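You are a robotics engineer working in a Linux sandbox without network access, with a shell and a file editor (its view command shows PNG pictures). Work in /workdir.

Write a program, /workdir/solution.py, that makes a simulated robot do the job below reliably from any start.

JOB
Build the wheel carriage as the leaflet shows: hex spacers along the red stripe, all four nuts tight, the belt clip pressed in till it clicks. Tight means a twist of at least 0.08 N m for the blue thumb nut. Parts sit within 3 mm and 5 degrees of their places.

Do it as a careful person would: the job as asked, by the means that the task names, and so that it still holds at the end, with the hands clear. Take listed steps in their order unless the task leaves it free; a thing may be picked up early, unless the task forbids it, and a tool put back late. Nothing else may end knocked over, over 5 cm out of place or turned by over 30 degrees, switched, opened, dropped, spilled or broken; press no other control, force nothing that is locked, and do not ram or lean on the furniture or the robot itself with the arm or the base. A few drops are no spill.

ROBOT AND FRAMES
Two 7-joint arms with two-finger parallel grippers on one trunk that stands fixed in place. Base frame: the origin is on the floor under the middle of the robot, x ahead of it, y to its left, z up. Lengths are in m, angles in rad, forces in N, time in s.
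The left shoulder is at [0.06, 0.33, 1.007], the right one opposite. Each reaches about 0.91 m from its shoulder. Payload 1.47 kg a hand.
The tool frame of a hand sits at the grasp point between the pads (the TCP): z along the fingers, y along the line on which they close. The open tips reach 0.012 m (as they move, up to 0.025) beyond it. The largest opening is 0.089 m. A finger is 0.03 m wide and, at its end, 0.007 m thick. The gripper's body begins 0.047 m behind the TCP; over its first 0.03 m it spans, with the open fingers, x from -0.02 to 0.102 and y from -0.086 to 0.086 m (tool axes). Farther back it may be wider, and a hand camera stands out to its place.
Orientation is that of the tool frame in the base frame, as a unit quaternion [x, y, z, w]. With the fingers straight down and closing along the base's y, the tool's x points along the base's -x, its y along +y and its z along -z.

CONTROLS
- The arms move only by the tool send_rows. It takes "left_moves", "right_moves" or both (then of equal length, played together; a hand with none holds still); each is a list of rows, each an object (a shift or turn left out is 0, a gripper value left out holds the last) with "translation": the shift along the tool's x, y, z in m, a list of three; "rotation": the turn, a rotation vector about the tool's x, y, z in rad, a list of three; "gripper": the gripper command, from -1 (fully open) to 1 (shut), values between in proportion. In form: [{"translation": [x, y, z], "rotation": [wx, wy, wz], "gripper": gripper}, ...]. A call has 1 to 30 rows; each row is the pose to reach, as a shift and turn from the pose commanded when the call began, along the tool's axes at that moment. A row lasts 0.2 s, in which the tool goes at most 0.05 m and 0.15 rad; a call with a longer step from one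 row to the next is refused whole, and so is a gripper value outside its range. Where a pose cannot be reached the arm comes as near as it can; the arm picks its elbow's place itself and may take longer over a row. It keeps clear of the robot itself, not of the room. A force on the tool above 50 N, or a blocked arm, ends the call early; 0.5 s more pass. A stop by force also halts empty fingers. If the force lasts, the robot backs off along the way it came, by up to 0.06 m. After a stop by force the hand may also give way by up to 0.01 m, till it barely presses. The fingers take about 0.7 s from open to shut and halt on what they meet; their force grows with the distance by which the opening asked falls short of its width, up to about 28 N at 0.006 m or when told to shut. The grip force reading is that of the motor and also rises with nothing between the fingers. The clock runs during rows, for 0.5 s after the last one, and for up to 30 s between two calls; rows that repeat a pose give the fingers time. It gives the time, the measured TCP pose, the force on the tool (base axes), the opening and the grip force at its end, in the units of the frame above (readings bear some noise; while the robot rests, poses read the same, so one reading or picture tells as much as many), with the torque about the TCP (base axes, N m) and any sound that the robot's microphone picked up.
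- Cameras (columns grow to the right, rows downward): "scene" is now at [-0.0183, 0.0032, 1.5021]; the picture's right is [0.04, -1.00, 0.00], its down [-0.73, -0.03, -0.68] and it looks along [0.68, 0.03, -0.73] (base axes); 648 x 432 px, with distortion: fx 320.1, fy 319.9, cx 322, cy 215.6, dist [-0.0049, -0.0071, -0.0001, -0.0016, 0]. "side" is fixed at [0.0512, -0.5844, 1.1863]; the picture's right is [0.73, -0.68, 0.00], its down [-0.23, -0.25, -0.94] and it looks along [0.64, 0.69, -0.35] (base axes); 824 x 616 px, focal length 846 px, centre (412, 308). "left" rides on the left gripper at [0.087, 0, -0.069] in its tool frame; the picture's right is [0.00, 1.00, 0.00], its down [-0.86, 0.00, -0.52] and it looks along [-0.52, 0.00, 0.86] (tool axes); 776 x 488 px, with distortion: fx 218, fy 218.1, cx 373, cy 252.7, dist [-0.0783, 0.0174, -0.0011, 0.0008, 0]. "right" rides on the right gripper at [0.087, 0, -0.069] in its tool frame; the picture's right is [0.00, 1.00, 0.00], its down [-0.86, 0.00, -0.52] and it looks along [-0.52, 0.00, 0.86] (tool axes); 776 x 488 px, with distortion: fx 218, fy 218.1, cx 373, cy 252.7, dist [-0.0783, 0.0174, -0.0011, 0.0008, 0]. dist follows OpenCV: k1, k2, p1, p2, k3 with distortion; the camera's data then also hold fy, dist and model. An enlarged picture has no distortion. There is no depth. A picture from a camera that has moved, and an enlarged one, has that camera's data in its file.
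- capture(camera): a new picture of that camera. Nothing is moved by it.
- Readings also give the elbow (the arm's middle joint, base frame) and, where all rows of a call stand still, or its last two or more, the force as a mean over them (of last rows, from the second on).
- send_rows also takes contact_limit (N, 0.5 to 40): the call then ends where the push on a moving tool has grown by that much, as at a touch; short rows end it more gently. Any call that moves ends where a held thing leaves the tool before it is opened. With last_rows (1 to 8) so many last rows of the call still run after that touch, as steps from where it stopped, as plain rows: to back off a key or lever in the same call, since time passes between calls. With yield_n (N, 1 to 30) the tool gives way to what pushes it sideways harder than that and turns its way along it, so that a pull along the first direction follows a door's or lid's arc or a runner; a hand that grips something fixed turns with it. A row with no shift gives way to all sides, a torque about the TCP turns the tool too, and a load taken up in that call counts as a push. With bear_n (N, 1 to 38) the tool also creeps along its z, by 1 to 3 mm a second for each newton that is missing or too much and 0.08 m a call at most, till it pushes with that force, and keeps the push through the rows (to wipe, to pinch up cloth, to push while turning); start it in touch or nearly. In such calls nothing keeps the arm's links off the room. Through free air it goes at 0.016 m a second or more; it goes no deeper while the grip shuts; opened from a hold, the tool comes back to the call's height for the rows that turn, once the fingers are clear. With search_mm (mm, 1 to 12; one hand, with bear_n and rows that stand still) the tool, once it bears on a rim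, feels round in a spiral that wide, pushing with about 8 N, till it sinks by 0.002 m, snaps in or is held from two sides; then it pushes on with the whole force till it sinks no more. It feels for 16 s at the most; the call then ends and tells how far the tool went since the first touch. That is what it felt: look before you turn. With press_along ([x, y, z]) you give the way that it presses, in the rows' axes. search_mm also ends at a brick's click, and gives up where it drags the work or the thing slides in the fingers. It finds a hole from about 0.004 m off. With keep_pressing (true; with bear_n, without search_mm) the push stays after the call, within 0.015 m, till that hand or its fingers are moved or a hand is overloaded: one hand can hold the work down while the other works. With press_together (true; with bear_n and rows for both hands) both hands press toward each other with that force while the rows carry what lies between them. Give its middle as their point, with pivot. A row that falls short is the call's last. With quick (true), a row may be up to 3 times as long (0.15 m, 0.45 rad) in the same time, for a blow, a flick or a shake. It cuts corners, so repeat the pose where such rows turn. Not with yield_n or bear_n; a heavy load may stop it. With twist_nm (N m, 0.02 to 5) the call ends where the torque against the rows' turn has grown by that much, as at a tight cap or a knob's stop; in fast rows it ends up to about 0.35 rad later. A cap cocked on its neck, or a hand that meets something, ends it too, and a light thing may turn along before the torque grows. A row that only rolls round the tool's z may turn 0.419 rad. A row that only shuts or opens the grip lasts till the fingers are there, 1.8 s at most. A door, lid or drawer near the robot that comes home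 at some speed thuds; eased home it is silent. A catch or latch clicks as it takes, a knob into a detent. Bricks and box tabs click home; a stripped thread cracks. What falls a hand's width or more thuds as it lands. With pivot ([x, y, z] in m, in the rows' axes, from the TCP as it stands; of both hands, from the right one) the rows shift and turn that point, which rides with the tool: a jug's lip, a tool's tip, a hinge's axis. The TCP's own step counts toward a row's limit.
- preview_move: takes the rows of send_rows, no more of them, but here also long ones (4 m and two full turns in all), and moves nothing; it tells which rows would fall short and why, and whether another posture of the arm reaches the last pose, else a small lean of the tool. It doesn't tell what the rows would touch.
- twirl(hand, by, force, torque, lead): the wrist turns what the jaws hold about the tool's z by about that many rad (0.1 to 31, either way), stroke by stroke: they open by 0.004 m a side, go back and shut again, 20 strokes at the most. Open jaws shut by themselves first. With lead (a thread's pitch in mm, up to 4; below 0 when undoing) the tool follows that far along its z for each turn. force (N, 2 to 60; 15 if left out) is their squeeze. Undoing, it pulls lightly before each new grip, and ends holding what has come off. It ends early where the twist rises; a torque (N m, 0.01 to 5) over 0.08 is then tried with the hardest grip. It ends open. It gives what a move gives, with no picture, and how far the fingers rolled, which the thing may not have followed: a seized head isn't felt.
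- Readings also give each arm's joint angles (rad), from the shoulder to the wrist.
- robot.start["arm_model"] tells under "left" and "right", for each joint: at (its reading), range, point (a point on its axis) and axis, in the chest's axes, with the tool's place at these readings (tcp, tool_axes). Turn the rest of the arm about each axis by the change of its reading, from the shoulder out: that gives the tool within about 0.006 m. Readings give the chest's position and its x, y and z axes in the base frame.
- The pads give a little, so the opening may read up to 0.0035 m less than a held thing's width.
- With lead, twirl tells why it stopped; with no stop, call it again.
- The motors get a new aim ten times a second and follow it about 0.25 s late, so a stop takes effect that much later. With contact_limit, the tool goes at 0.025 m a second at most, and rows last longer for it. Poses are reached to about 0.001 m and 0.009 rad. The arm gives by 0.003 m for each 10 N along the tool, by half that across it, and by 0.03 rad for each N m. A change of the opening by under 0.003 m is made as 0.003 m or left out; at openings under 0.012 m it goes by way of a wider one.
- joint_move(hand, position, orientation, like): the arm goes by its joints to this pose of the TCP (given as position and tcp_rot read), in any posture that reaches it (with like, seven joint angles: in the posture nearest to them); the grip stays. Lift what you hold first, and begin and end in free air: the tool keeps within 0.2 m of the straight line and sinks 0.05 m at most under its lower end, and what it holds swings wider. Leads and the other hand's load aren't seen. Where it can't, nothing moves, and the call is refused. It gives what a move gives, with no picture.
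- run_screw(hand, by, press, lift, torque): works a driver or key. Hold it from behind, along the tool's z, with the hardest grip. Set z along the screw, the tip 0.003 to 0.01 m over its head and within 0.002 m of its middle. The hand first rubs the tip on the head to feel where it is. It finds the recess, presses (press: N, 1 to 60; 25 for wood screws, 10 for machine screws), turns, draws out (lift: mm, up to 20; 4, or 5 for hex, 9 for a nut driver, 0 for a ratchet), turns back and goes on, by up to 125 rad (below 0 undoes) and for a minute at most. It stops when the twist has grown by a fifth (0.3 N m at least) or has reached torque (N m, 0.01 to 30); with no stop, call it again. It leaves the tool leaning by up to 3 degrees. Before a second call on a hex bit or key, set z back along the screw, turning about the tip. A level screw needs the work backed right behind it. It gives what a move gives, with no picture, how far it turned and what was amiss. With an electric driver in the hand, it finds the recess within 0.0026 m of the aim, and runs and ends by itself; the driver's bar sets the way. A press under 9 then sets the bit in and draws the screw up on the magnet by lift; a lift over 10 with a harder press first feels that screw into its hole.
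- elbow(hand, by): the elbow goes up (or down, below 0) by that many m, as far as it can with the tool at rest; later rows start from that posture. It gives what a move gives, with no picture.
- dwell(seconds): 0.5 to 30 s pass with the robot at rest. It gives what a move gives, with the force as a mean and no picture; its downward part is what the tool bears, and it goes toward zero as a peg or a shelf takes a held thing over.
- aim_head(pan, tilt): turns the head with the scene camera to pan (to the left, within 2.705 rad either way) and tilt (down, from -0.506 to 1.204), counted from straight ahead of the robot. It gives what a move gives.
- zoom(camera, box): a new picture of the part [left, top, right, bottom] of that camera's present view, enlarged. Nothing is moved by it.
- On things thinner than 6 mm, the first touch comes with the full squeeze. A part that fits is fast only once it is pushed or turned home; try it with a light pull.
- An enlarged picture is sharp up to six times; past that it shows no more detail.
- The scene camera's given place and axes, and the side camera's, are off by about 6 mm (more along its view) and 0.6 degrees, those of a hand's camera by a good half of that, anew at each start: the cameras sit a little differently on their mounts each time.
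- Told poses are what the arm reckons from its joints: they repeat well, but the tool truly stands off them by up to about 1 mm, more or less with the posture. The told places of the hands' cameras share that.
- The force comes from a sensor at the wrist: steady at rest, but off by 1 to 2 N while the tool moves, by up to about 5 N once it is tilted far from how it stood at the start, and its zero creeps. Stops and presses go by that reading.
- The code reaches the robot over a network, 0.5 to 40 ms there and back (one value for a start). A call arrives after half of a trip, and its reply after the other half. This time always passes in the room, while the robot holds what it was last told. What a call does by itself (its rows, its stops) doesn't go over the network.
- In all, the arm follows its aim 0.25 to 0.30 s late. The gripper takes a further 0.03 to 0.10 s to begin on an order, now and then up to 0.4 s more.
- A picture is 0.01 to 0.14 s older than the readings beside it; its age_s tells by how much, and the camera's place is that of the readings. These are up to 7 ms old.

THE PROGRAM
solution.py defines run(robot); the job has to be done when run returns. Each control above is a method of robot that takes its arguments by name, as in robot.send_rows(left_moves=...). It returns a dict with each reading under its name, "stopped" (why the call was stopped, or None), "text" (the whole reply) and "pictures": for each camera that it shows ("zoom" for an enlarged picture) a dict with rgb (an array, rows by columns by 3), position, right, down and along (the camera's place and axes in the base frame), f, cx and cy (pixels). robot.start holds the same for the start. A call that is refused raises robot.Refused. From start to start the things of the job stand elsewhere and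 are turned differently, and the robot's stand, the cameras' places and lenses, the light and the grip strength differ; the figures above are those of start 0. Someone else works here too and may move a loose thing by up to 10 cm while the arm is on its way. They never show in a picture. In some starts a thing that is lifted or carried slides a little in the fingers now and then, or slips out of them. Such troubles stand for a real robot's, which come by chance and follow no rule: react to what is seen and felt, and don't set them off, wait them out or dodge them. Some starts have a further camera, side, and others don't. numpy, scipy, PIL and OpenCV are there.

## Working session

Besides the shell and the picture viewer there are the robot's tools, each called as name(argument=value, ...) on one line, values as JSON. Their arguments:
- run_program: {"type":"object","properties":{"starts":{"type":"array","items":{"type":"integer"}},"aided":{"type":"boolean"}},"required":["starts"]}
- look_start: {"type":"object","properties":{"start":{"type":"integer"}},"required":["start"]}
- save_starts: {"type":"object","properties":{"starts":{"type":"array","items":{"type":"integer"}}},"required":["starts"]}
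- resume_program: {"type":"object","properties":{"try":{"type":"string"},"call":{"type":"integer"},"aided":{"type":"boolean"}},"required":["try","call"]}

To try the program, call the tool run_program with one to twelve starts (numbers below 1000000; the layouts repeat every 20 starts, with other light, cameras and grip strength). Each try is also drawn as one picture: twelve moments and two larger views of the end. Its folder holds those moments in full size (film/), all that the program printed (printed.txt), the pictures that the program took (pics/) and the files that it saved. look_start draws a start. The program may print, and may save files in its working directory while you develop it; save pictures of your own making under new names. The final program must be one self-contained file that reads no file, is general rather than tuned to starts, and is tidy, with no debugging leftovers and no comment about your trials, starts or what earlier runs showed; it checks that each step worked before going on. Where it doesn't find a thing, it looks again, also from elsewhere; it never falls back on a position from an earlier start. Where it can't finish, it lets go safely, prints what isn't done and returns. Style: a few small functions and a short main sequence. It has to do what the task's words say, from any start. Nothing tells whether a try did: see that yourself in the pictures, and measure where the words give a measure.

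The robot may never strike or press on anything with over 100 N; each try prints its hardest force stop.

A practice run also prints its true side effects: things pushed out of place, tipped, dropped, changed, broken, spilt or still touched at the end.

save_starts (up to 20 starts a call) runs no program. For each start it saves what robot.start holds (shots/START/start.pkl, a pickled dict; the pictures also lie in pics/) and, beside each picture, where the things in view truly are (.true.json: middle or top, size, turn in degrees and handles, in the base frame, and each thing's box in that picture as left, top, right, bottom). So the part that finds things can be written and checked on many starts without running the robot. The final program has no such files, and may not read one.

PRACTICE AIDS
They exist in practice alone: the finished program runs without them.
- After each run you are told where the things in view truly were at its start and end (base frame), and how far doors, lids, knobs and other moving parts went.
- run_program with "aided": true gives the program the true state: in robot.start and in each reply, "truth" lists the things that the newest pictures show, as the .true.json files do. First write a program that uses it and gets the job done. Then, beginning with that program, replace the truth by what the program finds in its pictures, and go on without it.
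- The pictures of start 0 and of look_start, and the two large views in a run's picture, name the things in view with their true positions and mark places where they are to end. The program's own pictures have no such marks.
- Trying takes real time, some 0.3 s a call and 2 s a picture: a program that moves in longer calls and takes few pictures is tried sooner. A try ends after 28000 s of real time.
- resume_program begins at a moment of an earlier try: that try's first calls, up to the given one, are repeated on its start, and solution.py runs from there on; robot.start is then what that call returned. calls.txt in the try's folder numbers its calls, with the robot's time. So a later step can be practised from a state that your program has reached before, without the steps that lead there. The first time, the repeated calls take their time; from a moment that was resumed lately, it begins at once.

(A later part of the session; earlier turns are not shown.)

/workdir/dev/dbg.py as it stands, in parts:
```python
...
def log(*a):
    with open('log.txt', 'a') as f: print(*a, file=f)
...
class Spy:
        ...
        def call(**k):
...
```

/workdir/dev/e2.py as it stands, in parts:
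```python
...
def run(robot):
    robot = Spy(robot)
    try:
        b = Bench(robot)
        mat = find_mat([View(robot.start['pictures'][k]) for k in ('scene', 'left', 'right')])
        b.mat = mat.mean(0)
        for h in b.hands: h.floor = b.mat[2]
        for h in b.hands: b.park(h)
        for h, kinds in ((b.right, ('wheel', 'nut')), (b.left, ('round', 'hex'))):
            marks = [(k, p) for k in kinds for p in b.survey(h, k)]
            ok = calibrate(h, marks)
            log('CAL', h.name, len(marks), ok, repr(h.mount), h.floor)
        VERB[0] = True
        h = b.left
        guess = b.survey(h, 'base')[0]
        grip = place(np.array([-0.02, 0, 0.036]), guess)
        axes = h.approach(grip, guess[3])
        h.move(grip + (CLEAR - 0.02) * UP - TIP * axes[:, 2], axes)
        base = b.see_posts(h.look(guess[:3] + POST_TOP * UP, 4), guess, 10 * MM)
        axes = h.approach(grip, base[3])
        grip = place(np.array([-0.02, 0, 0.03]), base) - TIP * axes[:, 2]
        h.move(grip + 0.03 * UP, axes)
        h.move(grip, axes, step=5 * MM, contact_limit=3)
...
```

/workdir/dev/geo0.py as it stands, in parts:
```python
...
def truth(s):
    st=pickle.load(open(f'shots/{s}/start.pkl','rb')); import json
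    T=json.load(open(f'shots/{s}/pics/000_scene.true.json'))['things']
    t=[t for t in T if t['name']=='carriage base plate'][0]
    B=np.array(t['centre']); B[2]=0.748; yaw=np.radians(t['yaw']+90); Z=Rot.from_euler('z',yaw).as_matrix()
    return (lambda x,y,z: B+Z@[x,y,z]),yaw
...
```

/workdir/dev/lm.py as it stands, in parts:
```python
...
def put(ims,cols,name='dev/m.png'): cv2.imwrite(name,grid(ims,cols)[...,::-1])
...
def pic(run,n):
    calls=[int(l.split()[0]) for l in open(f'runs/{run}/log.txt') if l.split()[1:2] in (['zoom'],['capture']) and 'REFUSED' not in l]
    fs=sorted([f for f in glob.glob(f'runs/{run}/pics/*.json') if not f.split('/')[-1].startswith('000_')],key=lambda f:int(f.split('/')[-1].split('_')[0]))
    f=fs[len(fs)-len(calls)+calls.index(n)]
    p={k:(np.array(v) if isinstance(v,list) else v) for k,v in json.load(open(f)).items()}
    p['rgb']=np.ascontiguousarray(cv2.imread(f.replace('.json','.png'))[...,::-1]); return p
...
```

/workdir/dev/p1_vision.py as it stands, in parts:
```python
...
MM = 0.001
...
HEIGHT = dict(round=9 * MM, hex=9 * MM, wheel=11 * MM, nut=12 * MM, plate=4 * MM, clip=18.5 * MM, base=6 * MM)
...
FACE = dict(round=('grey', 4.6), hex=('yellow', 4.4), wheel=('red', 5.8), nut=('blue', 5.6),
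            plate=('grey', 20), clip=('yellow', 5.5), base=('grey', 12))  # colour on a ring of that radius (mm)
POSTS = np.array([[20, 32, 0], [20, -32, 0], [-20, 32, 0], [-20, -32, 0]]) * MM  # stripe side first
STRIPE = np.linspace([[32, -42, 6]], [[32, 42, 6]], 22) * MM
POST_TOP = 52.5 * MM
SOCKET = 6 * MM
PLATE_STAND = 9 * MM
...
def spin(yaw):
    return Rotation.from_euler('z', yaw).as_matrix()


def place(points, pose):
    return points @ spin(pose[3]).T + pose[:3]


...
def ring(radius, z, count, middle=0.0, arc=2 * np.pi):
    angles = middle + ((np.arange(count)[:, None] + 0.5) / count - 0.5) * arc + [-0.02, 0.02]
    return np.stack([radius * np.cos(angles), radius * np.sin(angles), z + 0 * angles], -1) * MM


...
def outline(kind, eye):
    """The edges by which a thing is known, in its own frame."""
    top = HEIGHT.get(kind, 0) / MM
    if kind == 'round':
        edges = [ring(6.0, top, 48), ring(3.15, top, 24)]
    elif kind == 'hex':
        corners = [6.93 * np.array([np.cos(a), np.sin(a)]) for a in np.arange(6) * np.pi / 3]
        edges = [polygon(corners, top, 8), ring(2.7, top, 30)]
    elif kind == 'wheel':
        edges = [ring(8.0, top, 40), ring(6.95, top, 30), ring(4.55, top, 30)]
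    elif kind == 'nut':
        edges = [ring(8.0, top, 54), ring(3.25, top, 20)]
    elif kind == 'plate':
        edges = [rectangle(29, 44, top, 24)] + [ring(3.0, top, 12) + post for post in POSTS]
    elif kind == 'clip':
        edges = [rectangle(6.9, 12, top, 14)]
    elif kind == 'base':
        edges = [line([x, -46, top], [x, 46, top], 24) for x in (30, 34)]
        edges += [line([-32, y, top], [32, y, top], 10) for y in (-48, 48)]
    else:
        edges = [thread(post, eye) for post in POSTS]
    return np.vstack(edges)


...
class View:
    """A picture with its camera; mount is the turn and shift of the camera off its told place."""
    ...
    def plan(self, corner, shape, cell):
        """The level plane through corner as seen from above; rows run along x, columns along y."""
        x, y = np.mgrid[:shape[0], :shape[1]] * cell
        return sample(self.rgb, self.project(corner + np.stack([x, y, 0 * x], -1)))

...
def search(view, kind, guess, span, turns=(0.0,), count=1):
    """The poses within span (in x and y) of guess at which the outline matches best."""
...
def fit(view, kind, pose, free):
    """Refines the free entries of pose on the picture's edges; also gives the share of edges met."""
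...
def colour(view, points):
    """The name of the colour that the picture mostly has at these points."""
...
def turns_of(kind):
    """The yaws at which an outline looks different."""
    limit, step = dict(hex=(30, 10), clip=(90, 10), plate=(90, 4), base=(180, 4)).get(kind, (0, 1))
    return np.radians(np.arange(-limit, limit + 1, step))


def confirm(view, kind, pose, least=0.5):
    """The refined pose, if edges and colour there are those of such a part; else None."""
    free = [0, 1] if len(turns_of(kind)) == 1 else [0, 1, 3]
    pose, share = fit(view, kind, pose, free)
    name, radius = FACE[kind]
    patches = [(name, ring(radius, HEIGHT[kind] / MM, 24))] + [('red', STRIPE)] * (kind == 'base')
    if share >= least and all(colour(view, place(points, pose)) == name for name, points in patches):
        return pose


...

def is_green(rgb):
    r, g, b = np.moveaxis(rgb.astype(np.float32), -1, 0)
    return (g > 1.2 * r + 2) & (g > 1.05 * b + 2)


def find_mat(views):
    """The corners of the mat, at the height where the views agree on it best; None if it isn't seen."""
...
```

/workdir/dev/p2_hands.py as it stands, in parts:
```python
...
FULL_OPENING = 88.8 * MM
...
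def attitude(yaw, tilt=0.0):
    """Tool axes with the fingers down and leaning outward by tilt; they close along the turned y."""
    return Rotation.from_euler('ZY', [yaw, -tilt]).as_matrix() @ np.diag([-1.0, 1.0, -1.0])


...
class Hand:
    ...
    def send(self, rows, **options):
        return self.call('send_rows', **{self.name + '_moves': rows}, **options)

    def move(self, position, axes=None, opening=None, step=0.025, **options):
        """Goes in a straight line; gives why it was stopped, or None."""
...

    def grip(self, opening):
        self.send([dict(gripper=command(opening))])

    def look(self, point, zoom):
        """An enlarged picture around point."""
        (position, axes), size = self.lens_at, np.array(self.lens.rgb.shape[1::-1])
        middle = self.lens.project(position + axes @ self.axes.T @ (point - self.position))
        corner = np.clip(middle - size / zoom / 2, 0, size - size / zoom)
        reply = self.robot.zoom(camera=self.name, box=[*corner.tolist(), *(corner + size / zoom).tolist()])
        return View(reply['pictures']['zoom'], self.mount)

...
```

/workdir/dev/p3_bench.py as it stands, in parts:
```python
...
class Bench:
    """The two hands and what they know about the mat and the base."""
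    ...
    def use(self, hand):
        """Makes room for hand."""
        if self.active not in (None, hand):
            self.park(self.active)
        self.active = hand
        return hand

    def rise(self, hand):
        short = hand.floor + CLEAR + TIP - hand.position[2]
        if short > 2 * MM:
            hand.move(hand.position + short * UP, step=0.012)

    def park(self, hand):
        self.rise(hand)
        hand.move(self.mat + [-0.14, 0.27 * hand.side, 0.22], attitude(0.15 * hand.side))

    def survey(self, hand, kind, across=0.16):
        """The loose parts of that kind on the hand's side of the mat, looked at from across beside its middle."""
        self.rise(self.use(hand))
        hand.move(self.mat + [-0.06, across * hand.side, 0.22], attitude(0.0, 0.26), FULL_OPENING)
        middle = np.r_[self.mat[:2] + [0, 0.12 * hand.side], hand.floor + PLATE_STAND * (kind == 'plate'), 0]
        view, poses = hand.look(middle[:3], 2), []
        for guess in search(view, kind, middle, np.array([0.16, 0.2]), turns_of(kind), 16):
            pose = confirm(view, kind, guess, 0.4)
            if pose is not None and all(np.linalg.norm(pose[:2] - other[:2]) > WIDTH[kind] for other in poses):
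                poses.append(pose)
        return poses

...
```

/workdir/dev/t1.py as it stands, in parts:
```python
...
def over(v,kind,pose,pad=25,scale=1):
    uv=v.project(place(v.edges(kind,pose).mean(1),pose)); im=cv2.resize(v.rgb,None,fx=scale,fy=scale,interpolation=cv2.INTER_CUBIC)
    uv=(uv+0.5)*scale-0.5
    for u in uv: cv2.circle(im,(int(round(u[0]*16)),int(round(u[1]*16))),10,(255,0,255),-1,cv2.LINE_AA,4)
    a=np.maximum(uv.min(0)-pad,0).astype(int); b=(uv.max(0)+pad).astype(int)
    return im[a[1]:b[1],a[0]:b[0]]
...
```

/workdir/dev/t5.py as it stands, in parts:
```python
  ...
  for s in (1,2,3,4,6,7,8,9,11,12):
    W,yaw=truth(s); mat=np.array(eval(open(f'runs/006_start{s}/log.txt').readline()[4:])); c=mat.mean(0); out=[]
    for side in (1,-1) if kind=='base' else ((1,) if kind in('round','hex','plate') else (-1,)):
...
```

```bash
cd /workdir; cat > dev/e3.py <<'E'
def run(robot):
    robot = Spy(robot)
    b = Bench(robot)
    c = find_mat([View(robot.start['pictures'][k]) for k in ('scene', 'left', 'right')]).mean(0)
    for h in b.hands:
        J = lambda: log('      ', h.readings[h.name + '_joint angles'])
        def tour():
            for d, yaw, tilt in (([-0.06, 0.16, 0.22], 0, 0.26), ([-0.085, 0.25, 0.03], 0.05, 0), ([-0.07, -0.03, 0.1], 0, 0), ([-0.06, 0.16, 0.1], 1.6, 0), ([-0.14, 0.25, 0.22], 0.1, 0)):
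                if d[2] < 0.05: d[2] = 0.08
                h.move(c + np.array(d) * [1, h.side, 1], attitude(yaw * h.side, tilt))
            J()
        J()
        h.move(np.array([h.position[0], 0.22 * h.side, c[2] + 0.27]))
        h.move(np.array([0.42, 0.22 * h.side, c[2] + 0.27]))
        r = h.call('joint_move', hand=h.name, position=(c + [-0.14, 0.25 * h.side, 0.22]).tolist(), orientation=Rotation.from_matrix(attitude(0.1 * h.side)).as_quat().tolist(), like=[0.0, 0.4, 0.2, 1.9, -0.1, 1.2, -2.8])
        J()
        if h is b.right or robot.start['left_position'][1] > 0.4: tour(); tour(); tour()
E
cat dev/p1_vision.py dev/p2_hands.py dev/p3_bench.py dev/dbg.py dev/e3.py > solution.py
```

```text
(no output)
```

run_program(starts=[9,4])

```text
start 9: the program ran to its end; ended at 55 s after 21 calls; force stops 0; side effects: none; picture: runs/009_start9/film.png
truly, at the start (base frame, m): carriage base plate middle [0.73, 0.009, 0.774], turned -93.0 degrees; round spacer middle [0.62, 0.109, 0.752], turned -93.0 degrees; round spacer middle [0.624, 0.201, 0.752], turned -93.0 degrees; black guide wheel middle [0.616, -0.076, 0.753], turned -93.0 degrees; round spacer middle [0.622, 0.155, 0.752], turned -93.0 degrees; round spacer middle [0.626, 0.247, 0.752], turned -93.0 degrees; black guide wheel middle [0.614, -0.131, 0.753], turned -93.0 degrees; brass hex spacer middle [0.675, 0.106, 0.752], turned -93.0 degrees; brass hex spacer middle [0.679, 0.198, 0.752], turned -93.0 degrees; black guide wheel middle [0.611, -0.186, 0.753], turned -93.0 degrees; brass hex spacer middle [0.677, 0.152, 0.752], turned -93.0 degrees; brass hex spacer middle [0.681, 0.244, 0.752], turned -93.0 degrees; black guide wheel middle [0.609, -0.241, 0.753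], turned -93.0 degrees; carriage top plate middle [0.793, 0.181, 0.762], turned -93.0 degrees; blue thumb nut middle [0.681, -0.084, 0.754], turned -93.0 degrees; blue thumb nut middle [0.678, -0.136, 0.754], turned -93.0 degrees
truly, at the end (base frame, m): carriage base plate middle [0.73, 0.009, 0.774], turned -93.0 degrees; round spacer middle [0.62, 0.109, 0.752], turned -93.0 degrees; round spacer middle [0.624, 0.201, 0.752], turned -93.0 degrees; black guide wheel middle [0.616, -0.076, 0.753], turned -93.0 degrees; round spacer middle [0.622, 0.155, 0.752], turned -93.0 degrees; round spacer middle [0.626, 0.247, 0.752], turned -93.0 degrees; black guide wheel middle [0.614, -0.131, 0.753], turned -93.0 degrees; brass hex spacer middle [0.675, 0.106, 0.752], turned -93.0 degrees; brass hex spacer middle [0.679, 0.198, 0.752], turned -93.0 degrees; black guide wheel middle [0.611, -0.186, 0.753], turned -93.0 degrees; brass hex spacer middle [0.677, 0.152, 0.752], turned -93.0 degrees; brass hex spacer middle [0.681, 0.244, 0.752], turned -93.0 degrees; black guide wheel middle [0.609, -0.241, 0.753], turned -93.0 degrees; carriage top plate middle [0.793, 0.181, 0.762], turned -93.0 degrees; blue thumb nut middle [0.681, -0.084, 0.754], turned -93.0 degrees; blue thumb nut middle [0.678, -0.136, 0.754], turned -93.0 degrees

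start 4: the program ran to its end; ended at 61 s after 21 calls; force stops 0; side effects: none; picture: runs/009_start4/film.png
truly, at the start (base frame, m): carriage base plate middle [0.75, 0.01, 0.774], turned -90.0 degrees; round spacer middle [0.635, 0.105, 0.752], turned -90.0 degrees; round spacer middle [0.635, 0.197, 0.752], turned -90.0 degrees; black guide wheel middle [0.64, -0.08, 0.753], turned -90.0 degrees; round spacer middle [0.635, 0.151, 0.752], turned -90.0 degrees; round spacer middle [0.635, 0.243, 0.752], turned -90.0 degrees; black guide wheel middle [0.64, -0.135, 0.753], turned -90.0 degrees; brass hex spacer middle [0.69, 0.105, 0.752], turned -90.0 degrees; brass hex spacer middle [0.69, 0.197, 0.752], turned -90.0 degrees; black guide wheel middle [0.64, -0.19, 0.753], turned -90.0 degrees; brass hex spacer middle [0.69, 0.151, 0.752], turned -90.0 degrees; brass hex spacer middle [0.69, 0.243, 0.752], turned -90.0 degrees; black guide wheel middle [0.64, -0.245, 0.753], turned -90.0 degrees; carriage top plate middle [0.805, 0.185, 0.762], turned -90.0 degrees; blue thumb nut middle [0.705, -0.085, 0.754], turned -90.0 degrees; blue thumb nut middle [0.705, -0.137, 0.754], turned -90.0 degrees
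truly, at the end (base frame, m): carriage base plate middle [0.75, 0.01, 0.774], turned -90.0 degrees; round spacer middle [0.635, 0.105, 0.752], turned -90.0 degrees; round spacer middle [0.635, 0.197, 0.752], turned -90.0 degrees; black guide wheel middle [0.64, -0.08, 0.753], turned -90.0 degrees; round spacer middle [0.635, 0.151, 0.752], turned -90.0 degrees; round spacer middle [0.635, 0.243, 0.752], turned -90.0 degrees; black guide wheel middle [0.64, -0.135, 0.753], turned -90.0 degrees; brass hex spacer middle [0.69, 0.105, 0.752], turned -90.0 degrees; brass hex spacer middle [0.69, 0.197, 0.752], turned -90.0 degrees; black guide wheel middle [0.64, -0.19, 0.753], turned -90.0 degrees; brass hex spacer middle [0.69, 0.151, 0.752], turned -90.0 degrees; brass hex spacer middle [0.69, 0.243, 0.752], turned -90.0 degrees; black guide wheel middle [0.64, -0.245, 0.753], turned -90.0 degrees; carriage top plate middle [0.805, 0.185, 0.762], turned -90.0 degrees; blue thumb nut middle [0.705, -0.085, 0.754], turned -90.0 degrees; blue thumb nut middle [0.705, -0.137, 0.754], turned -90.0 degrees
```

```bash
cd /workdir; for s in 9 4; do sed 's/ e \[.* el / el /; s/{.position.*\]} p/ p/; s/send_rows//' runs/009_start$s/log.txt | cut -c1-200; done
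```

```text
       [1.574, -0.503, -1.154, 2.091, -0.475, 1.304, -2.534]
1  left 2  p [476.7, 219.5, 1012.3] el [0.11, 0.44, 1.28] t 3.1  
2  left 4  p [420.1, 220.8, 1012.2] el [0.08, 0.48, 1.26] t 4.4  
3 joint_move left 0  p [574.4, 259.6, 962.4] el [0.16, 0.33, 1.29] t 6.9  
       [-0.056, 0.175, 0.208, 1.845, -0.042, 1.131, -2.873]
       [1.965, -0.667, -1.524, 1.754, -0.672, 1.456, -2.595]
4  right 5  p [564.4, -220.1, 1012.4] el [0.2, -0.45, 1.24] t 8.4  
5  right 7  p [419.9, -220.4, 1012.1] el [0.11, -0.51, 1.24] t 10.4  
6 joint_move right 0  p [574.6, -240.8, 961.7] el [0.16, -0.32, 1.28] t 12.9  
       [-0.054, 0.187, 0.243, 1.833, -0.047, 1.131, -2.836]
7  right 6  p [653.4, -149.2, 962.1] el [0.2, -0.3, 1.27] t 14.7  
8  right 8  p [629.2, -242.2, 822.5] el [0.25, -0.33, 1.23] t 16.8  
9  right 13  p [643.9, 39.9, 841.2] el [0.3, -0.2, 1.13] t 20.0  
10  right 15  p [653.9, -150.6, 841.8] el [0.26, -0.26, 1.21] t 23.5  
11  right 14  p [574.3, -239.6, 962.7] el [0.16, -0.32, 1.29] t 26.9  
       [0.026, 0.182, 0.161, 1.833, -0.033, 1.131, -2.847]
12  right 6  p [654.5, -151.0, 961.1] el [0.2, -0.3, 1.27] t 28.6  
13  right 8  p [628.3, -241.5, 822.5] el [0.25, -0.32, 1.24] t 30.8  
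14  right 13  p [644.1, 40.1, 843.6] el [0.3, -0.2, 1.14] t 33.9  
15  right 15  p [654.3, -150.8, 842.1] el [0.26, -0.26, 1.21] t 37.5  
16  right 14  p [575.1, -240.2, 962.5] el [0.16, -0.32, 1.29] t 40.8  
       [0.086, 0.18, 0.096, 1.834, -0.021, 1.127, -2.854]
17  right 6  p [653.5, -150.1, 961.5] el [0.2, -0.29, 1.27] t 42.6  
18  right 8  p [629.4, -240.2, 821.8] el [0.25, -0.31, 1.24] t 44.7  
19  right 13  p [645.3, 39.4, 840.9] el [0.29, -0.2, 1.13] t 48.0  
20  right 15  p [654.0, -150.6, 842.1] el [0.26, -0.25, 1.21] t 51.6  
21  right 14  p [573.9, -240.0, 962.3] el [0.16, -0.31, 1.29] t 55.0  
       [0.169, 0.175, 0.005, 1.841, -0.003, 1.124, -2.866]
       [0.696, -0.23, -0.234, 1.986, -0.054, 1.379, -2.663]
1  left 5  p [435.4, 220.5, 1020.9] el [0.04, 0.37, 1.3] t 3.8  
2  left 2  p [420.2, 219.4, 1020.6] el [0.02, 0.38, 1.3] t 4.8  
3 joint_move left 0  p [586.0, 260.2, 971.0] el [0.17, 0.32, 1.28] t 6.3  
       [-0.056, 0.202, 0.208, 1.784, -0.047, 1.159, -2.876]
       [-0.841, -0.637, 0.063, 2.52, 0.038, 1.258, 2.339]
4  right 14  p [271.7, -219.7, 1021.3] el [-0.13, -0.14, 1.14] t 9.7  
5  right 7  p [420.5, -220.1, 1020.6] el [0.0, -0.15, 1.23] t 11.7  
6 joint_move right 0  p [585.0, -240.5, 970.7] el [0.17, -0.32, 1.28] t 18.8  
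       [-0.066, 0.215, 0.258, 1.772, -0.056, 1.164, -2.834]
7  right 6  p [665.1, -149.1, 971.3] el [0.21, -0.3, 1.26] t 20.7  
8  right 8  p [639.5, -239.8, 830.6] el [0.26, -0.33, 1.23] t 23.0  
9  right 13  p [655.1, 40.1, 850.4] el [0.3, -0.2, 1.12] t 26.2  
10  right 15  p [666.0, -150.6, 851.6] el [0.27, -0.26, 1.21] t 29.7  
11  right 14  p [585.4, -239.9, 971.4] el [0.17, -0.32, 1.28] t 33.1  
       [0.009, 0.209, 0.18, 1.772, -0.044, 1.161, -2.845]
12  right 6  p [665.0, -149.5, 970.7] el [0.21, -0.3, 1.26] t 34.8  
13  right 8  p [640.1, -240.5, 831.5] el [0.26, -0.32, 1.23] t 37.1  
14  right 13  p [655.3, 39.8, 850.0] el [0.3, -0.2, 1.12] t 40.3  
15  right 15  p [664.5, -150.9, 852.4] el [0.27, -0.26, 1.21] t 43.8  
16  right 14  p [585.7, -239.3, 971.2] el [0.17, -0.32, 1.28] t 47.2  
       [0.07, 0.211, 0.112, 1.77, -0.024, 1.162, -2.855]
17  right 6  p [665.5, -149.2, 970.3] el [0.21, -0.29, 1.26] t 49.1  
18  right 8  p [639.1, -240.8, 831.2] el [0.25, -0.31, 1.23] t 51.3  
19  right 13  p [655.3, 40.4, 851.1] el [0.3, -0.19, 1.12] t 54.4  
20  right 15  p [665.8, -150.2, 850.7] el [0.27, -0.25, 1.21] t 58.0  
21  right 14  p [584.2, -239.4, 971.5] el [0.17, -0.31, 1.28] t 61.4  
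       [0.141, 0.206, 0.033, 1.773, -0.01, 1.166, -2.862]
```

```bash
cd /workdir; cat > dev/t6.py <<'E'
import sys,time; sys.path.insert(0,'dev')
from t1 import *
ims=[]
for s in (1,2,7):
    W,yaw=truth(s); mat=np.array(eval(open(f'runs/006_start{s}/log.txt').readline()[4:])); c=mat.mean(0)
    v=View(pic(f'006_start{s}',2)); g=np.r_[c+[0,0.12,0],0]
    for k,p in enumerate(search(v,'base',g,np.array([0.16,0.2]),turns_of('base'),8)):
        p2,q=fit(v,'base',p,[0,1,3]); print(s,k,(p2-np.r_[W(0,0,0),yaw])*[1e3,1e3,1e3,57.3],round(q,2),colour(v,place(STRIPE,p2)))
    p=search(v,'base',np.r_[W(0,0,0)[:2],c[2],yaw],0.012)[0]; p,q=fit(v,'base',p,[0,1,3]); print('true',q,colour(v,place(STRIPE,p)))
    ims.append(over(v,'base',p,40,3))
put(ims,3)
E
python3 dev/t6.py
```

```text
1 0 [  -1.83    2.22   -3.   -180.37] 0.62 green
1 1 [-116.7   230.09   -3.   -180.53] 0.57 yellow
1 2 [  67.14  170.18   -3.   -180.65] 0.54 green
1 3 [ 80.4  170.82  -3.    -0.33] 0.51 yellow
1 4 [  -5.78    2.33   -3.   -180.42] 0.59 green
1 5 [-120.01   86.28   -3.   -180.4 ] 0.51 yellow
1 6 [-122.29  -11.4    -3.   -180.4 ] 0.49 yellow
1 7 [-117.5   175.6    -3.   -180.39] 0.5 yellow
true 0.6617647058823529 red
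2 0 [  60.72  176.32   -3.   -180.04] 0.0 green
2 1 [  -3.68    0.13   -3.   -179.71] 0.6 green
2 2 [-123.42  232.6    -3.   -179.83] 0.56 grey
2 3 [  -8.21    0.12   -3.   -179.26] 0.71 green
2 4 [  -9.52   11.79   -3.   -179.18] 0.56 green
2 5 [101.52 231.15  -3.     0.23] 0.49 grey
2 6 [ 95.71 172.49  -3.     0.05] 0.44 grey
2 7 [-127.34  -16.92   -3.   -179.58] 0.0 yellow
true 0.7058823529411765 red
7 0 [ 74.85 165.32   0.   179.79] 0.38 grey
7 1 [ -7.1   -2.6    0.   181.11] 0.31 green
7 2 [-112.78  236.76    0.    180.1 ] 0.6 yellow
7 3 [117.94 221.22   0.     1.89] 0.46 yellow
7 4 [ -6.3   -2.45   0.   180.11] 0.49 green
7 5 [121.62 327.39   0.     2.42] 0.47 grey
7 6 [115.3  125.44   0.     2.08] 0.37 yellow
7 7 [-119.16  141.12    0.    180.2 ] 0.43 yellow
true 0.14705882352941177 grey
```

View /workdir/dev/m.png

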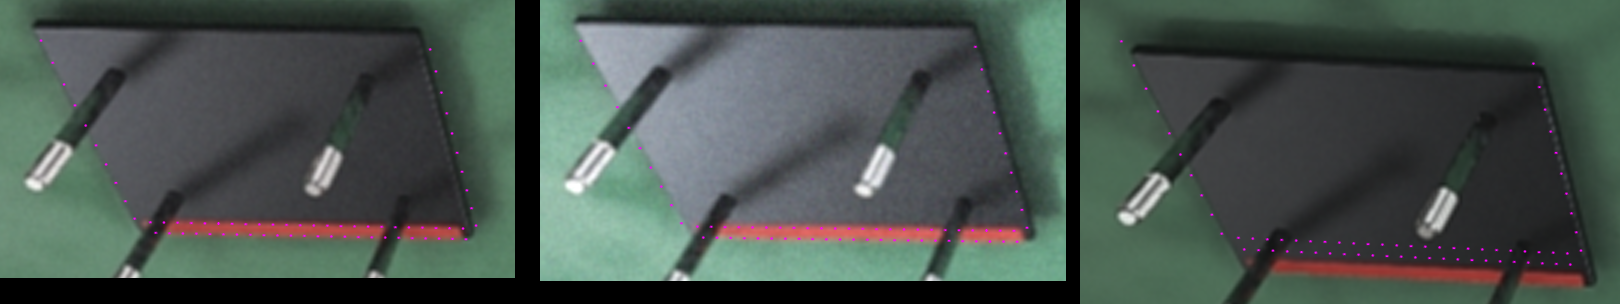

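```bash
cd /workdir; python3 - <<'E'
s=open('dev/p1_vision.py').read()
a=s.index("    elif kind == 'base':"); b=s.index("    else:\n        edges = [thread")
s=s[:a]+s[b:]
s=s.replace(", base=(180, 4))",")")
s=s.replace("""    patches = [(name, ring(radius, HEIGHT[kind] / MM, 24))] + [('red', STRIPE)] * (kind == 'base')
    if share >= least and all(colour(view, place(points, pose)) == name for name, points in patches):
""","""    if share >= least and colour(view, place(ring(radius, HEIGHT[kind] / MM, 24), pose)) == name:
""")
s=s.replace("STRIPE = np.linspace([[32, -42, 6]], [[32, 42, 6]], 22) * MM\n","STRIPE = np.array([32, 0, 6]) * MM  # its middle\n")
s=s.replace(", base=('grey', 12))",")")
s=s.replace("def is_green(rgb):",'''def find_stripe(view, middle, span):
    """The base's pose by its red stripe, or None."""
    corner = np.r_[middle[:2] - span, middle[2] + STRIPE[2]]
    r, g, b = np.moveaxis(view.plan(corner, (2 * span / MM).astype(int), MM).astype(np.float32), -1, 0)
    red = (r > 1.6 * g + 10) & (b > 0.75 * g)
    count, labels = cv2.connectedComponents(cv2.dilate(red.astype(np.uint8), np.ones((13, 13))))
    for label in range(1, count):
        centre, size, angle = cv2.minAreaRect(np.argwhere(red & (labels == label)))
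        if 70 < max(size) < 105 and min(size) < 9:
            for yaw in np.radians(angle + 90 * (size[0] > size[1]) + np.array([0, -180])):
                pose = np.r_[corner + np.r_[centre, 0] * MM - spin(yaw) @ STRIPE, np.angle(np.exp(1j * yaw))]
                if colour(view, place(ring(12, 6, 24), pose)) == 'grey':
                    return pose


def is_green(rgb):''')
open('dev/p1_vision.py','w').write(s)
E
cat > dev/t6.py <<'E'
import sys,time; sys.path.insert(0,'dev')
from t1 import *
for s in (1,2,3,4,6,7,8,9,11,12):
    W,yaw=truth(s); mat=np.array(eval(open(f'runs/006_start{s}/log.txt').readline()[4:])); c=mat.mean(0); o=[]
    for n in (2,8):
        v=View(pic(f'006_start{s}',n)); p=find_stripe(v,c,np.array([0.16,0.3]))
        o.append(None if p is None else (p-np.r_[W(0,0,0),yaw])*[1e3,1e3,1e3,57.3])
    print(s,o)
E
python3 dev/t6.py
```

```text
1 [array([ 1.04,  4.81, -3.  , -0.59]), array([-0.93, -5.78, -3.  , -0.41])]
2 [array([-0.22,  2.22, -3.  ,  1.  ]), array([-4.2 , -4.62, -3.  , -0.19])]
3 [array([-4.49,  5.22,  6.  ,  0.1 ]), array([-8.85, -2.82,  6.  ,  0.14])]
4 [array([4., 2., 3., 0.]), array([ 2., -0.,  3.,  0.])]
6 [array([-3.64,  2.79,  9.  ,  0.25]), array([-6.49, -7.09,  9.  ,  0.08])]
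7 [array([-1.77,  0.2 ,  0.  ,  0.19]), array([4.22, 2.16, 0.  , 0.08])]
8 [array([-8.94,  4.72,  9.  , -0.49]), array([-5.05, -3.5 ,  9.  , -0.12])]
9 [array([ 3.47, -3.43, -6.  ,  0.27]), array([ 8.13, -0.85, -6.  ,  0.03])]
11 [array([ 2.41,  1.3 , -3.  ,  0.99]), array([ 2.21,  2.64, -3.  ,  0.4 ])]
12 [array([-2.72,  0.06,  9.  ,  0.47]), array([-6.26, -6.9 ,  9.  ,  0.4 ])]
```

```bash
cd /workdir; python3 - <<'E'
s=open('dev/p2_hands.py').read()
s=s.replace('''    def grip(self, opening):''','''    def raise_elbow(self, position, axes):
        """Goes to a pose in free air in the posture that keeps the elbow up, away from the room."""
        self.call('joint_move', hand=self.name, position=position.tolist(),
                  orientation=Rotation.from_matrix(axes).as_quat().tolist(), like=ELBOW_UP)

    def grip(self, opening):''')
s=s.replace("CLEAR = ","ELBOW_UP = [-0.2, 0.4, 0.4, 1.8, -0.15, 1.1, -2.8]\nCLEAR = ",1)
open('dev/p2_hands.py','w').write(s)
s=open('dev/p3_bench.py').read()
a=s.index("    def park(self"); b=s.index("        for guess in search(view")
s=s[:a]+'''    def unfold(self, hand):
        """From wherever the hand starts: inward first, then forward, so that the arm sweeps no wall."""
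        for x in (hand.position[0], hand.shoulder[0] + 0.36):
            hand.move(np.array([x, 0.22 * hand.side, self.mat[2] + 0.27]), opening=FULL_OPENING)
        hand.raise_elbow(self.mat + [-0.14, 0.25 * hand.side, 0.22], attitude(0.1 * hand.side))

    def hover(self, hand, offset, axes):
        self.rise(hand)
        position = self.mat + np.array(offset) * [1, hand.side, 1]
        hand.move(position, axes, FULL_OPENING)
        if abs(hand.readings[hand.name + '_joint angles'][2] - ELBOW_UP[2]) > 0.3:
            hand.raise_elbow(position, axes)

    def park(self, hand):
        self.hover(hand, [-0.14, 0.25, 0.22], attitude(0.1 * hand.side))

    def overview(self, hand):
        self.hover(self.use(hand), [-0.06, 0.16, 0.22], attitude(0.0, 0.26))
        return hand.look(self.mat + [0, 0.12 * hand.side, 0], 2)

    def survey(self, hand, kind):
        """The parts of that kind on the hand's side of the mat."""
        middle = np.r_[self.mat[:2] + [0, 0.12 * hand.side], hand.floor + PLATE_STAND * (kind == 'plate'), 0]
        view, poses = self.overview(hand), []
'''+s[b:]
open('dev/p3_bench.py','w').write(s)
s=open('dev/e2.py').read()
s=s.replace("b.park(h)","b.unfold(h)").replace("guess = b.survey(h, 'base')[0]","guess = find_stripe(b.overview(h), np.r_[b.mat[:2], h.floor], np.array([0.16, 0.3]))")
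open('dev/e2.py','w').write(s)
E
cat > dev/mk.sh <<'E'
cd /workdir; cat dev/p1_vision.py dev/p2_hands.py dev/p3_bench.py $(ls dev/p4_job.py 2>/dev/null) dev/dbg.py dev/$1.py > solution.py; python3 -m py_compile solution.py; rm -rf __pycache__
E
sh dev/mk.sh e2
```

```text
(no output)
```

run_program(starts=[1])

```text
start 1: the program ran to its end; ended at 143 s after 111 calls; force stops 0; side effects: none; picture: runs/010_start1/film.png
truly, at the start (base frame, m): carriage base plate middle [0.729, -0.015, 0.774], turned -91.0 degrees; round spacer middle [0.617, 0.082, 0.752], turned -91.0 degrees; round spacer middle [0.619, 0.174, 0.752], turned -91.0 degrees; black guide wheel middle [0.617, -0.103, 0.753], turned -91.0 degrees; round spacer middle [0.618, 0.128, 0.752], turned -91.0 degrees; round spacer middle [0.62, 0.22, 0.752], turned -91.0 degrees; black guide wheel middle [0.616, -0.158, 0.753], turned -91.0 degrees; brass hex spacer middle [0.672, 0.081, 0.752], turned -91.0 degrees; brass hex spacer middle [0.674, 0.173, 0.752], turned -91.0 degrees; black guide wheel middle [0.615, -0.213, 0.753], turned -91.0 degrees; brass hex spacer middle [0.673, 0.127, 0.752], turned -91.0 degrees; brass hex spacer middle [0.675, 0.219, 0.752], turned -91.0 degrees; black guide wheel middle [0.613, -0.268, 0.753], turned -91.0 degrees; carriage top plate middle [0.788, 0.158, 0.762], turned -91.0 degrees; blue thumb nut middle [0.682, -0.109, 0.754], turned -91.0 degrees; blue thumb nut middle [0.681, -0.161, 0.754], turned -91.0 degrees
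truly, at the end (base frame, m): carriage base plate middle [0.617, -0.017, 0.774], turned -92.0 degrees; round spacer middle [0.598, 0.016, 0.76], turned -94.0 degrees; round spacer middle [0.619, 0.174, 0.752], turned -91.0 degrees; black guide wheel middle [0.617, -0.103, 0.753], turned -91.0 degrees; round spacer middle [0.608, 0.05, 0.752], turned -93.0 degrees; round spacer middle [0.62, 0.22, 0.752], turned -91.0 degrees; black guide wheel middle [0.616, -0.158, 0.753], turned -91.0 degrees; brass hex spacer middle [0.638, 0.015, 0.76], turned -92.0 degrees; brass hex spacer middle [0.674, 0.173, 0.752], turned -91.0 degrees; black guide wheel middle [0.615, -0.213, 0.753], turned -91.0 degrees; brass hex spacer middle [0.636, -0.049, 0.76], turned -91.0 degrees; brass hex spacer middle [0.675, 0.219, 0.752], turned -91.0 degrees; black guide wheel middle [0.613, -0.268, 0.753], turned -91.0 degrees; carriage top plate middle [0.788, 0.158, 0.762], turned -91.0 degrees; blue thumb nut middle [0.682, -0.109, 0.754], turned -91.0 degrees; blue thumb nut middle [0.681, -0.161, 0.754], turned -91.0 degrees
Traceback (most recent call last):
  File "solution.py", line 550, in run
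    pick(b, h, kind, min(poses, key=lambda p: abs(p[1])))
    ~~~~^^^^^^^^^^^^^^^^^^^^^^^^^^^^^^^^^^^^^^^^^^^^^^^^^
  File "solution.py", line 492, in pick
    pose[3] = heading(axes)
    ~~~~^^^
TypeError: 'NoneType' object does not support item assignment
```

```bash
cd /workdir; grep -n "CAL\|STATE\|RESULT\|hold\|drift\|aim e\|==\|leant\|blocked\|posts" runs/010_start1/log.txt | cut -c1-200; tail -30 runs/010_start1/log.txt | sed 's/ el .* t / t /' | cut -c1-250
```

```text
25:CAL right 8 True array([-0.0019, -0.007 ,  0.0006,  0.0055,  0.0033, -0.0007]) 0.7478351512852358
45:CAL left 8 True array([ 0.0006, -0.0025, -0.0024,  0.0001,  0.0019, -0.0081]) 0.7478940442004763
50:    fit posts [728.89, -15.27, 748.63, -1.37] share 0.78
59:STATE [0.7008362457156181, -0.01906877458095546, 0.7450000000000002] [0.6168105548196842, -0.017189688601721074, 0.7487715628362356, -0.024099967058232735]
62:== hex 0 4
71:  hold [0.19, 0.66, 26.4]
75:    fit posts [617.43, -16.31, 748.18, -1.46] share 0.74
78:  held drift [0.09, -0.36, 0.0, -0.45]
80:  aim error [-0.56, -0.12, -0.08, -0.21]
82:  RESULT hex 0 None [0.54, -0.42, 1.52, 0.25]
87:== hex 1 3
96:  hold [-0.09, 0.42, 26.51]
100:    fit posts [616.99, -16.49, 748.37, -1.45] share 0.69
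103:  held drift [-0.26, 0.15, 0.0, 0.36]
105:  aim error [-0.07, -0.1, -0.78, 0.11]
107:  RESULT hex 1 None [0.13, 0.21, 1.52, -0.35]
112:== round 2 5
121:  hold [0.0, 0.33, 26.4]
125:    fit posts [616.71, -16.86, 748.27, -2.08] share 0.66
128:  held drift [-0.63, -0.24, 0.0, 0.0]
130:  aim error [-0.06, -0.06, 0.03, 0.02]
132:  RESULT round 2 None [-0.26, 0.14, 1.43, 0.02]
137:== round 3 4
    fit posts [616.71, -16.86, 748.27, -2.08] share 0.66
99 zoom left 
    fit round [597.63, 16.03, 823.09, -1.49] share 0.58
  held drift [-0.63, -0.24, 0.0, 0.0]
100 send_rows left 2  p [598.4, 15.9, 830.2] e [-2.1, -0.1, -0.5] F [0.0, 0.0, -0.5] T [-0.01, -0.02, 0.0] w 11.9 28.0 t 127.1  
  aim error [-0.06, -0.06, 0.03, 0.02]
101 send_rows left 18 {'contact_limit': 4} p [598.2, 16.1, 782.1] e [-2.1, -0.1, -0.5] F [-0.5, -0.1, 1.9] T [0.06, -0.02, 0.01] w 11.9 27.8 t 131.2  
  RESULT round 2 None [-0.26, 0.14, 1.43, 0.02]
102 send_rows left 1  p [598.2, 16.7, 781.2] e [-2.1, -0.1, -0.1] F [-0.1, -0.4, -0.1] T [0.04, -0.01, 0.01] w 20.1 0.1 t 132.2  
103 send_rows left 7  p [598.8, 15.9, 848.2] e [-2.1, -0.2, -0.1] F [-0.1, -0.1, -0.3] T [0.01, -0.03, 0.0] w 20.1 0.1 t 134.2  
104 send_rows left 9  p [640.7, 141.2, 964.3] e [-0.0, -14.8, 0.1] F [0.1, -0.2, -0.4] T [0.0, -0.04, 0.03] w 88.8 0.0 t 136.5  
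105 zoom left 
== round 3 4
106 send_rows left 6  p [617.2, 127.3, 847.6] e [-0.0, 0.1, -0.1] F [-0.1, 0.0, -0.4] T [0.0, -0.02, 0.0] w 23.8 0.1 t 138.6  
107 zoom left 
    fit round [617.44, 128.49, 747.89, 0.0] share 0.90
108 send_rows left 4  p [617.9, 129.3, 788.8] e [-0.0, 0.1, -0.1] F [0.0, -0.2, -0.3] T [0.03, -0.01, 0.0] w 23.8 0.0 t 140.1  
109 send_rows left 5 {'contact_limit': 3} p [617.5, 128.0, 774.0] e [-0.1, 0.1, -0.1] F [-0.1, 0.1, -0.3] T [-0.02, -0.02, 0.0] w 23.8 0.1 t 141.6  
110 send_rows left 1  p [617.5, 128.0, 774.0] e [-0.0, 0.1, -0.1] F [0.1, 0.1, -0.4] T [-0.01, 0.0, 0.0] w 0.0 22.2 t 142.8  
111 zoom left 
    fit round [613.43, 129.93, 747.89, 0.0] share 0.00
Traceback (most recent call last):
  File "solution.py", line 550, in run
    pick(b, h, kind, min(poses, key=lambda p: abs(p[1])))
    ~~~~^^^^^^^^^^^^^^^^^^^^^^^^^^^^^^^^^^^^^^^^^^^^^^^^^
  File "solution.py", line 492, in pick
    pose[3] = heading(axes)
    ~~~~^^^
TypeError: 'NoneType' object does not support item assignment
```

```bash
cd /workdir; python3 dev/lm.py 010_start1 2 0.8 98 99 107 111; sed -n 46,59p runs/010_start1/log.txt | sed 's/ el .* t / t /' | cut -c1-200
```

```text
44 send_rows left 6  p [640.6, 140.4, 965.1] e [0.1, -14.9, 0.3] F [0.0, 0.0, -0.3] T [-0.03, -0.03, 0.03] w 88.8 0.1 t 54.7  
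45 zoom left 
46 send_rows left 9  p [705.9, -15.2, 863.7] e [0.2, -8.1, -0.2] F [-0.2, -0.2, -0.9] T [0.01, -0.05, 0.02] w 88.8 0.2 t 57.1  
47 zoom left 
    fit posts [728.89, -15.27, 748.63, -1.37] share 0.78
48 send_rows left 3  p [705.3, -14.8, 834.6] e [-1.7, -8.1, -0.1] F [-0.4, 0.1, -0.2] T [-0.03, -0.06, 0.01] w 88.8 0.0 t 58.4  
49 send_rows left 8 {'contact_limit': 3} p [705.4, -14.5, 803.5] e [-1.3, -8.0, -0.1] F [-0.2, 0.1, 0.0] T [-0.02, -0.04, 0.02] w 88.8 0.0 t 60.6  
50 send_rows left 1  p [705.2, -14.2, 803.2] e [-1.3, -7.7, 0.4] F [0.3, -0.3, -0.4] T [-0.04, -0.03, 0.03] w 68.6 27.8 t 62.2  
51 send_rows left 2  p [704.9, -14.3, 807.0] e [-1.3, -7.6, 0.3] F [-0.3, 0.1, -1.7] T [-0.03, -0.02, 0.02] w 68.6 28.1 t 63.2  
52 send_rows left 11  p [592.0, -15.9, 806.4] e [-1.3, -7.6, 0.4] F [-0.4, 0.3, -1.8] T [-0.04, -0.02, 0.02] w 68.6 27.5 t 66.2  
53 send_rows left 6 {'contact_limit': 3} p [592.8, -16.0, 803.2] e [-1.3, -8.0, 0.3] F [-0.5, 0.1, -0.5] T [0.02, 0.01, 0.03] w 68.6 27.5 t 67.9  
54 send_rows left 1  p [592.8, -16.0, 803.3] e [-1.3, -8.0, 0.4] F [0.1, 0.2, -0.3] T [-0.04, -0.01, 0.02] w 88.8 0.0 t 69.1  
55 send_rows left 5  p [592.8, -15.7, 847.4] e [-1.3, -8.0, 0.4] F [0.0, -0.2, -0.3] T [0.01, -0.01, 0.02] w 88.8 0.0 t 70.6  
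STATE [0.7008362457156181, -0.01906877458095546, 0.7450000000000002] [0.6168105548196842, -0.017189688601721074, 0.7487715628362356, -0.024099967058232735]
```

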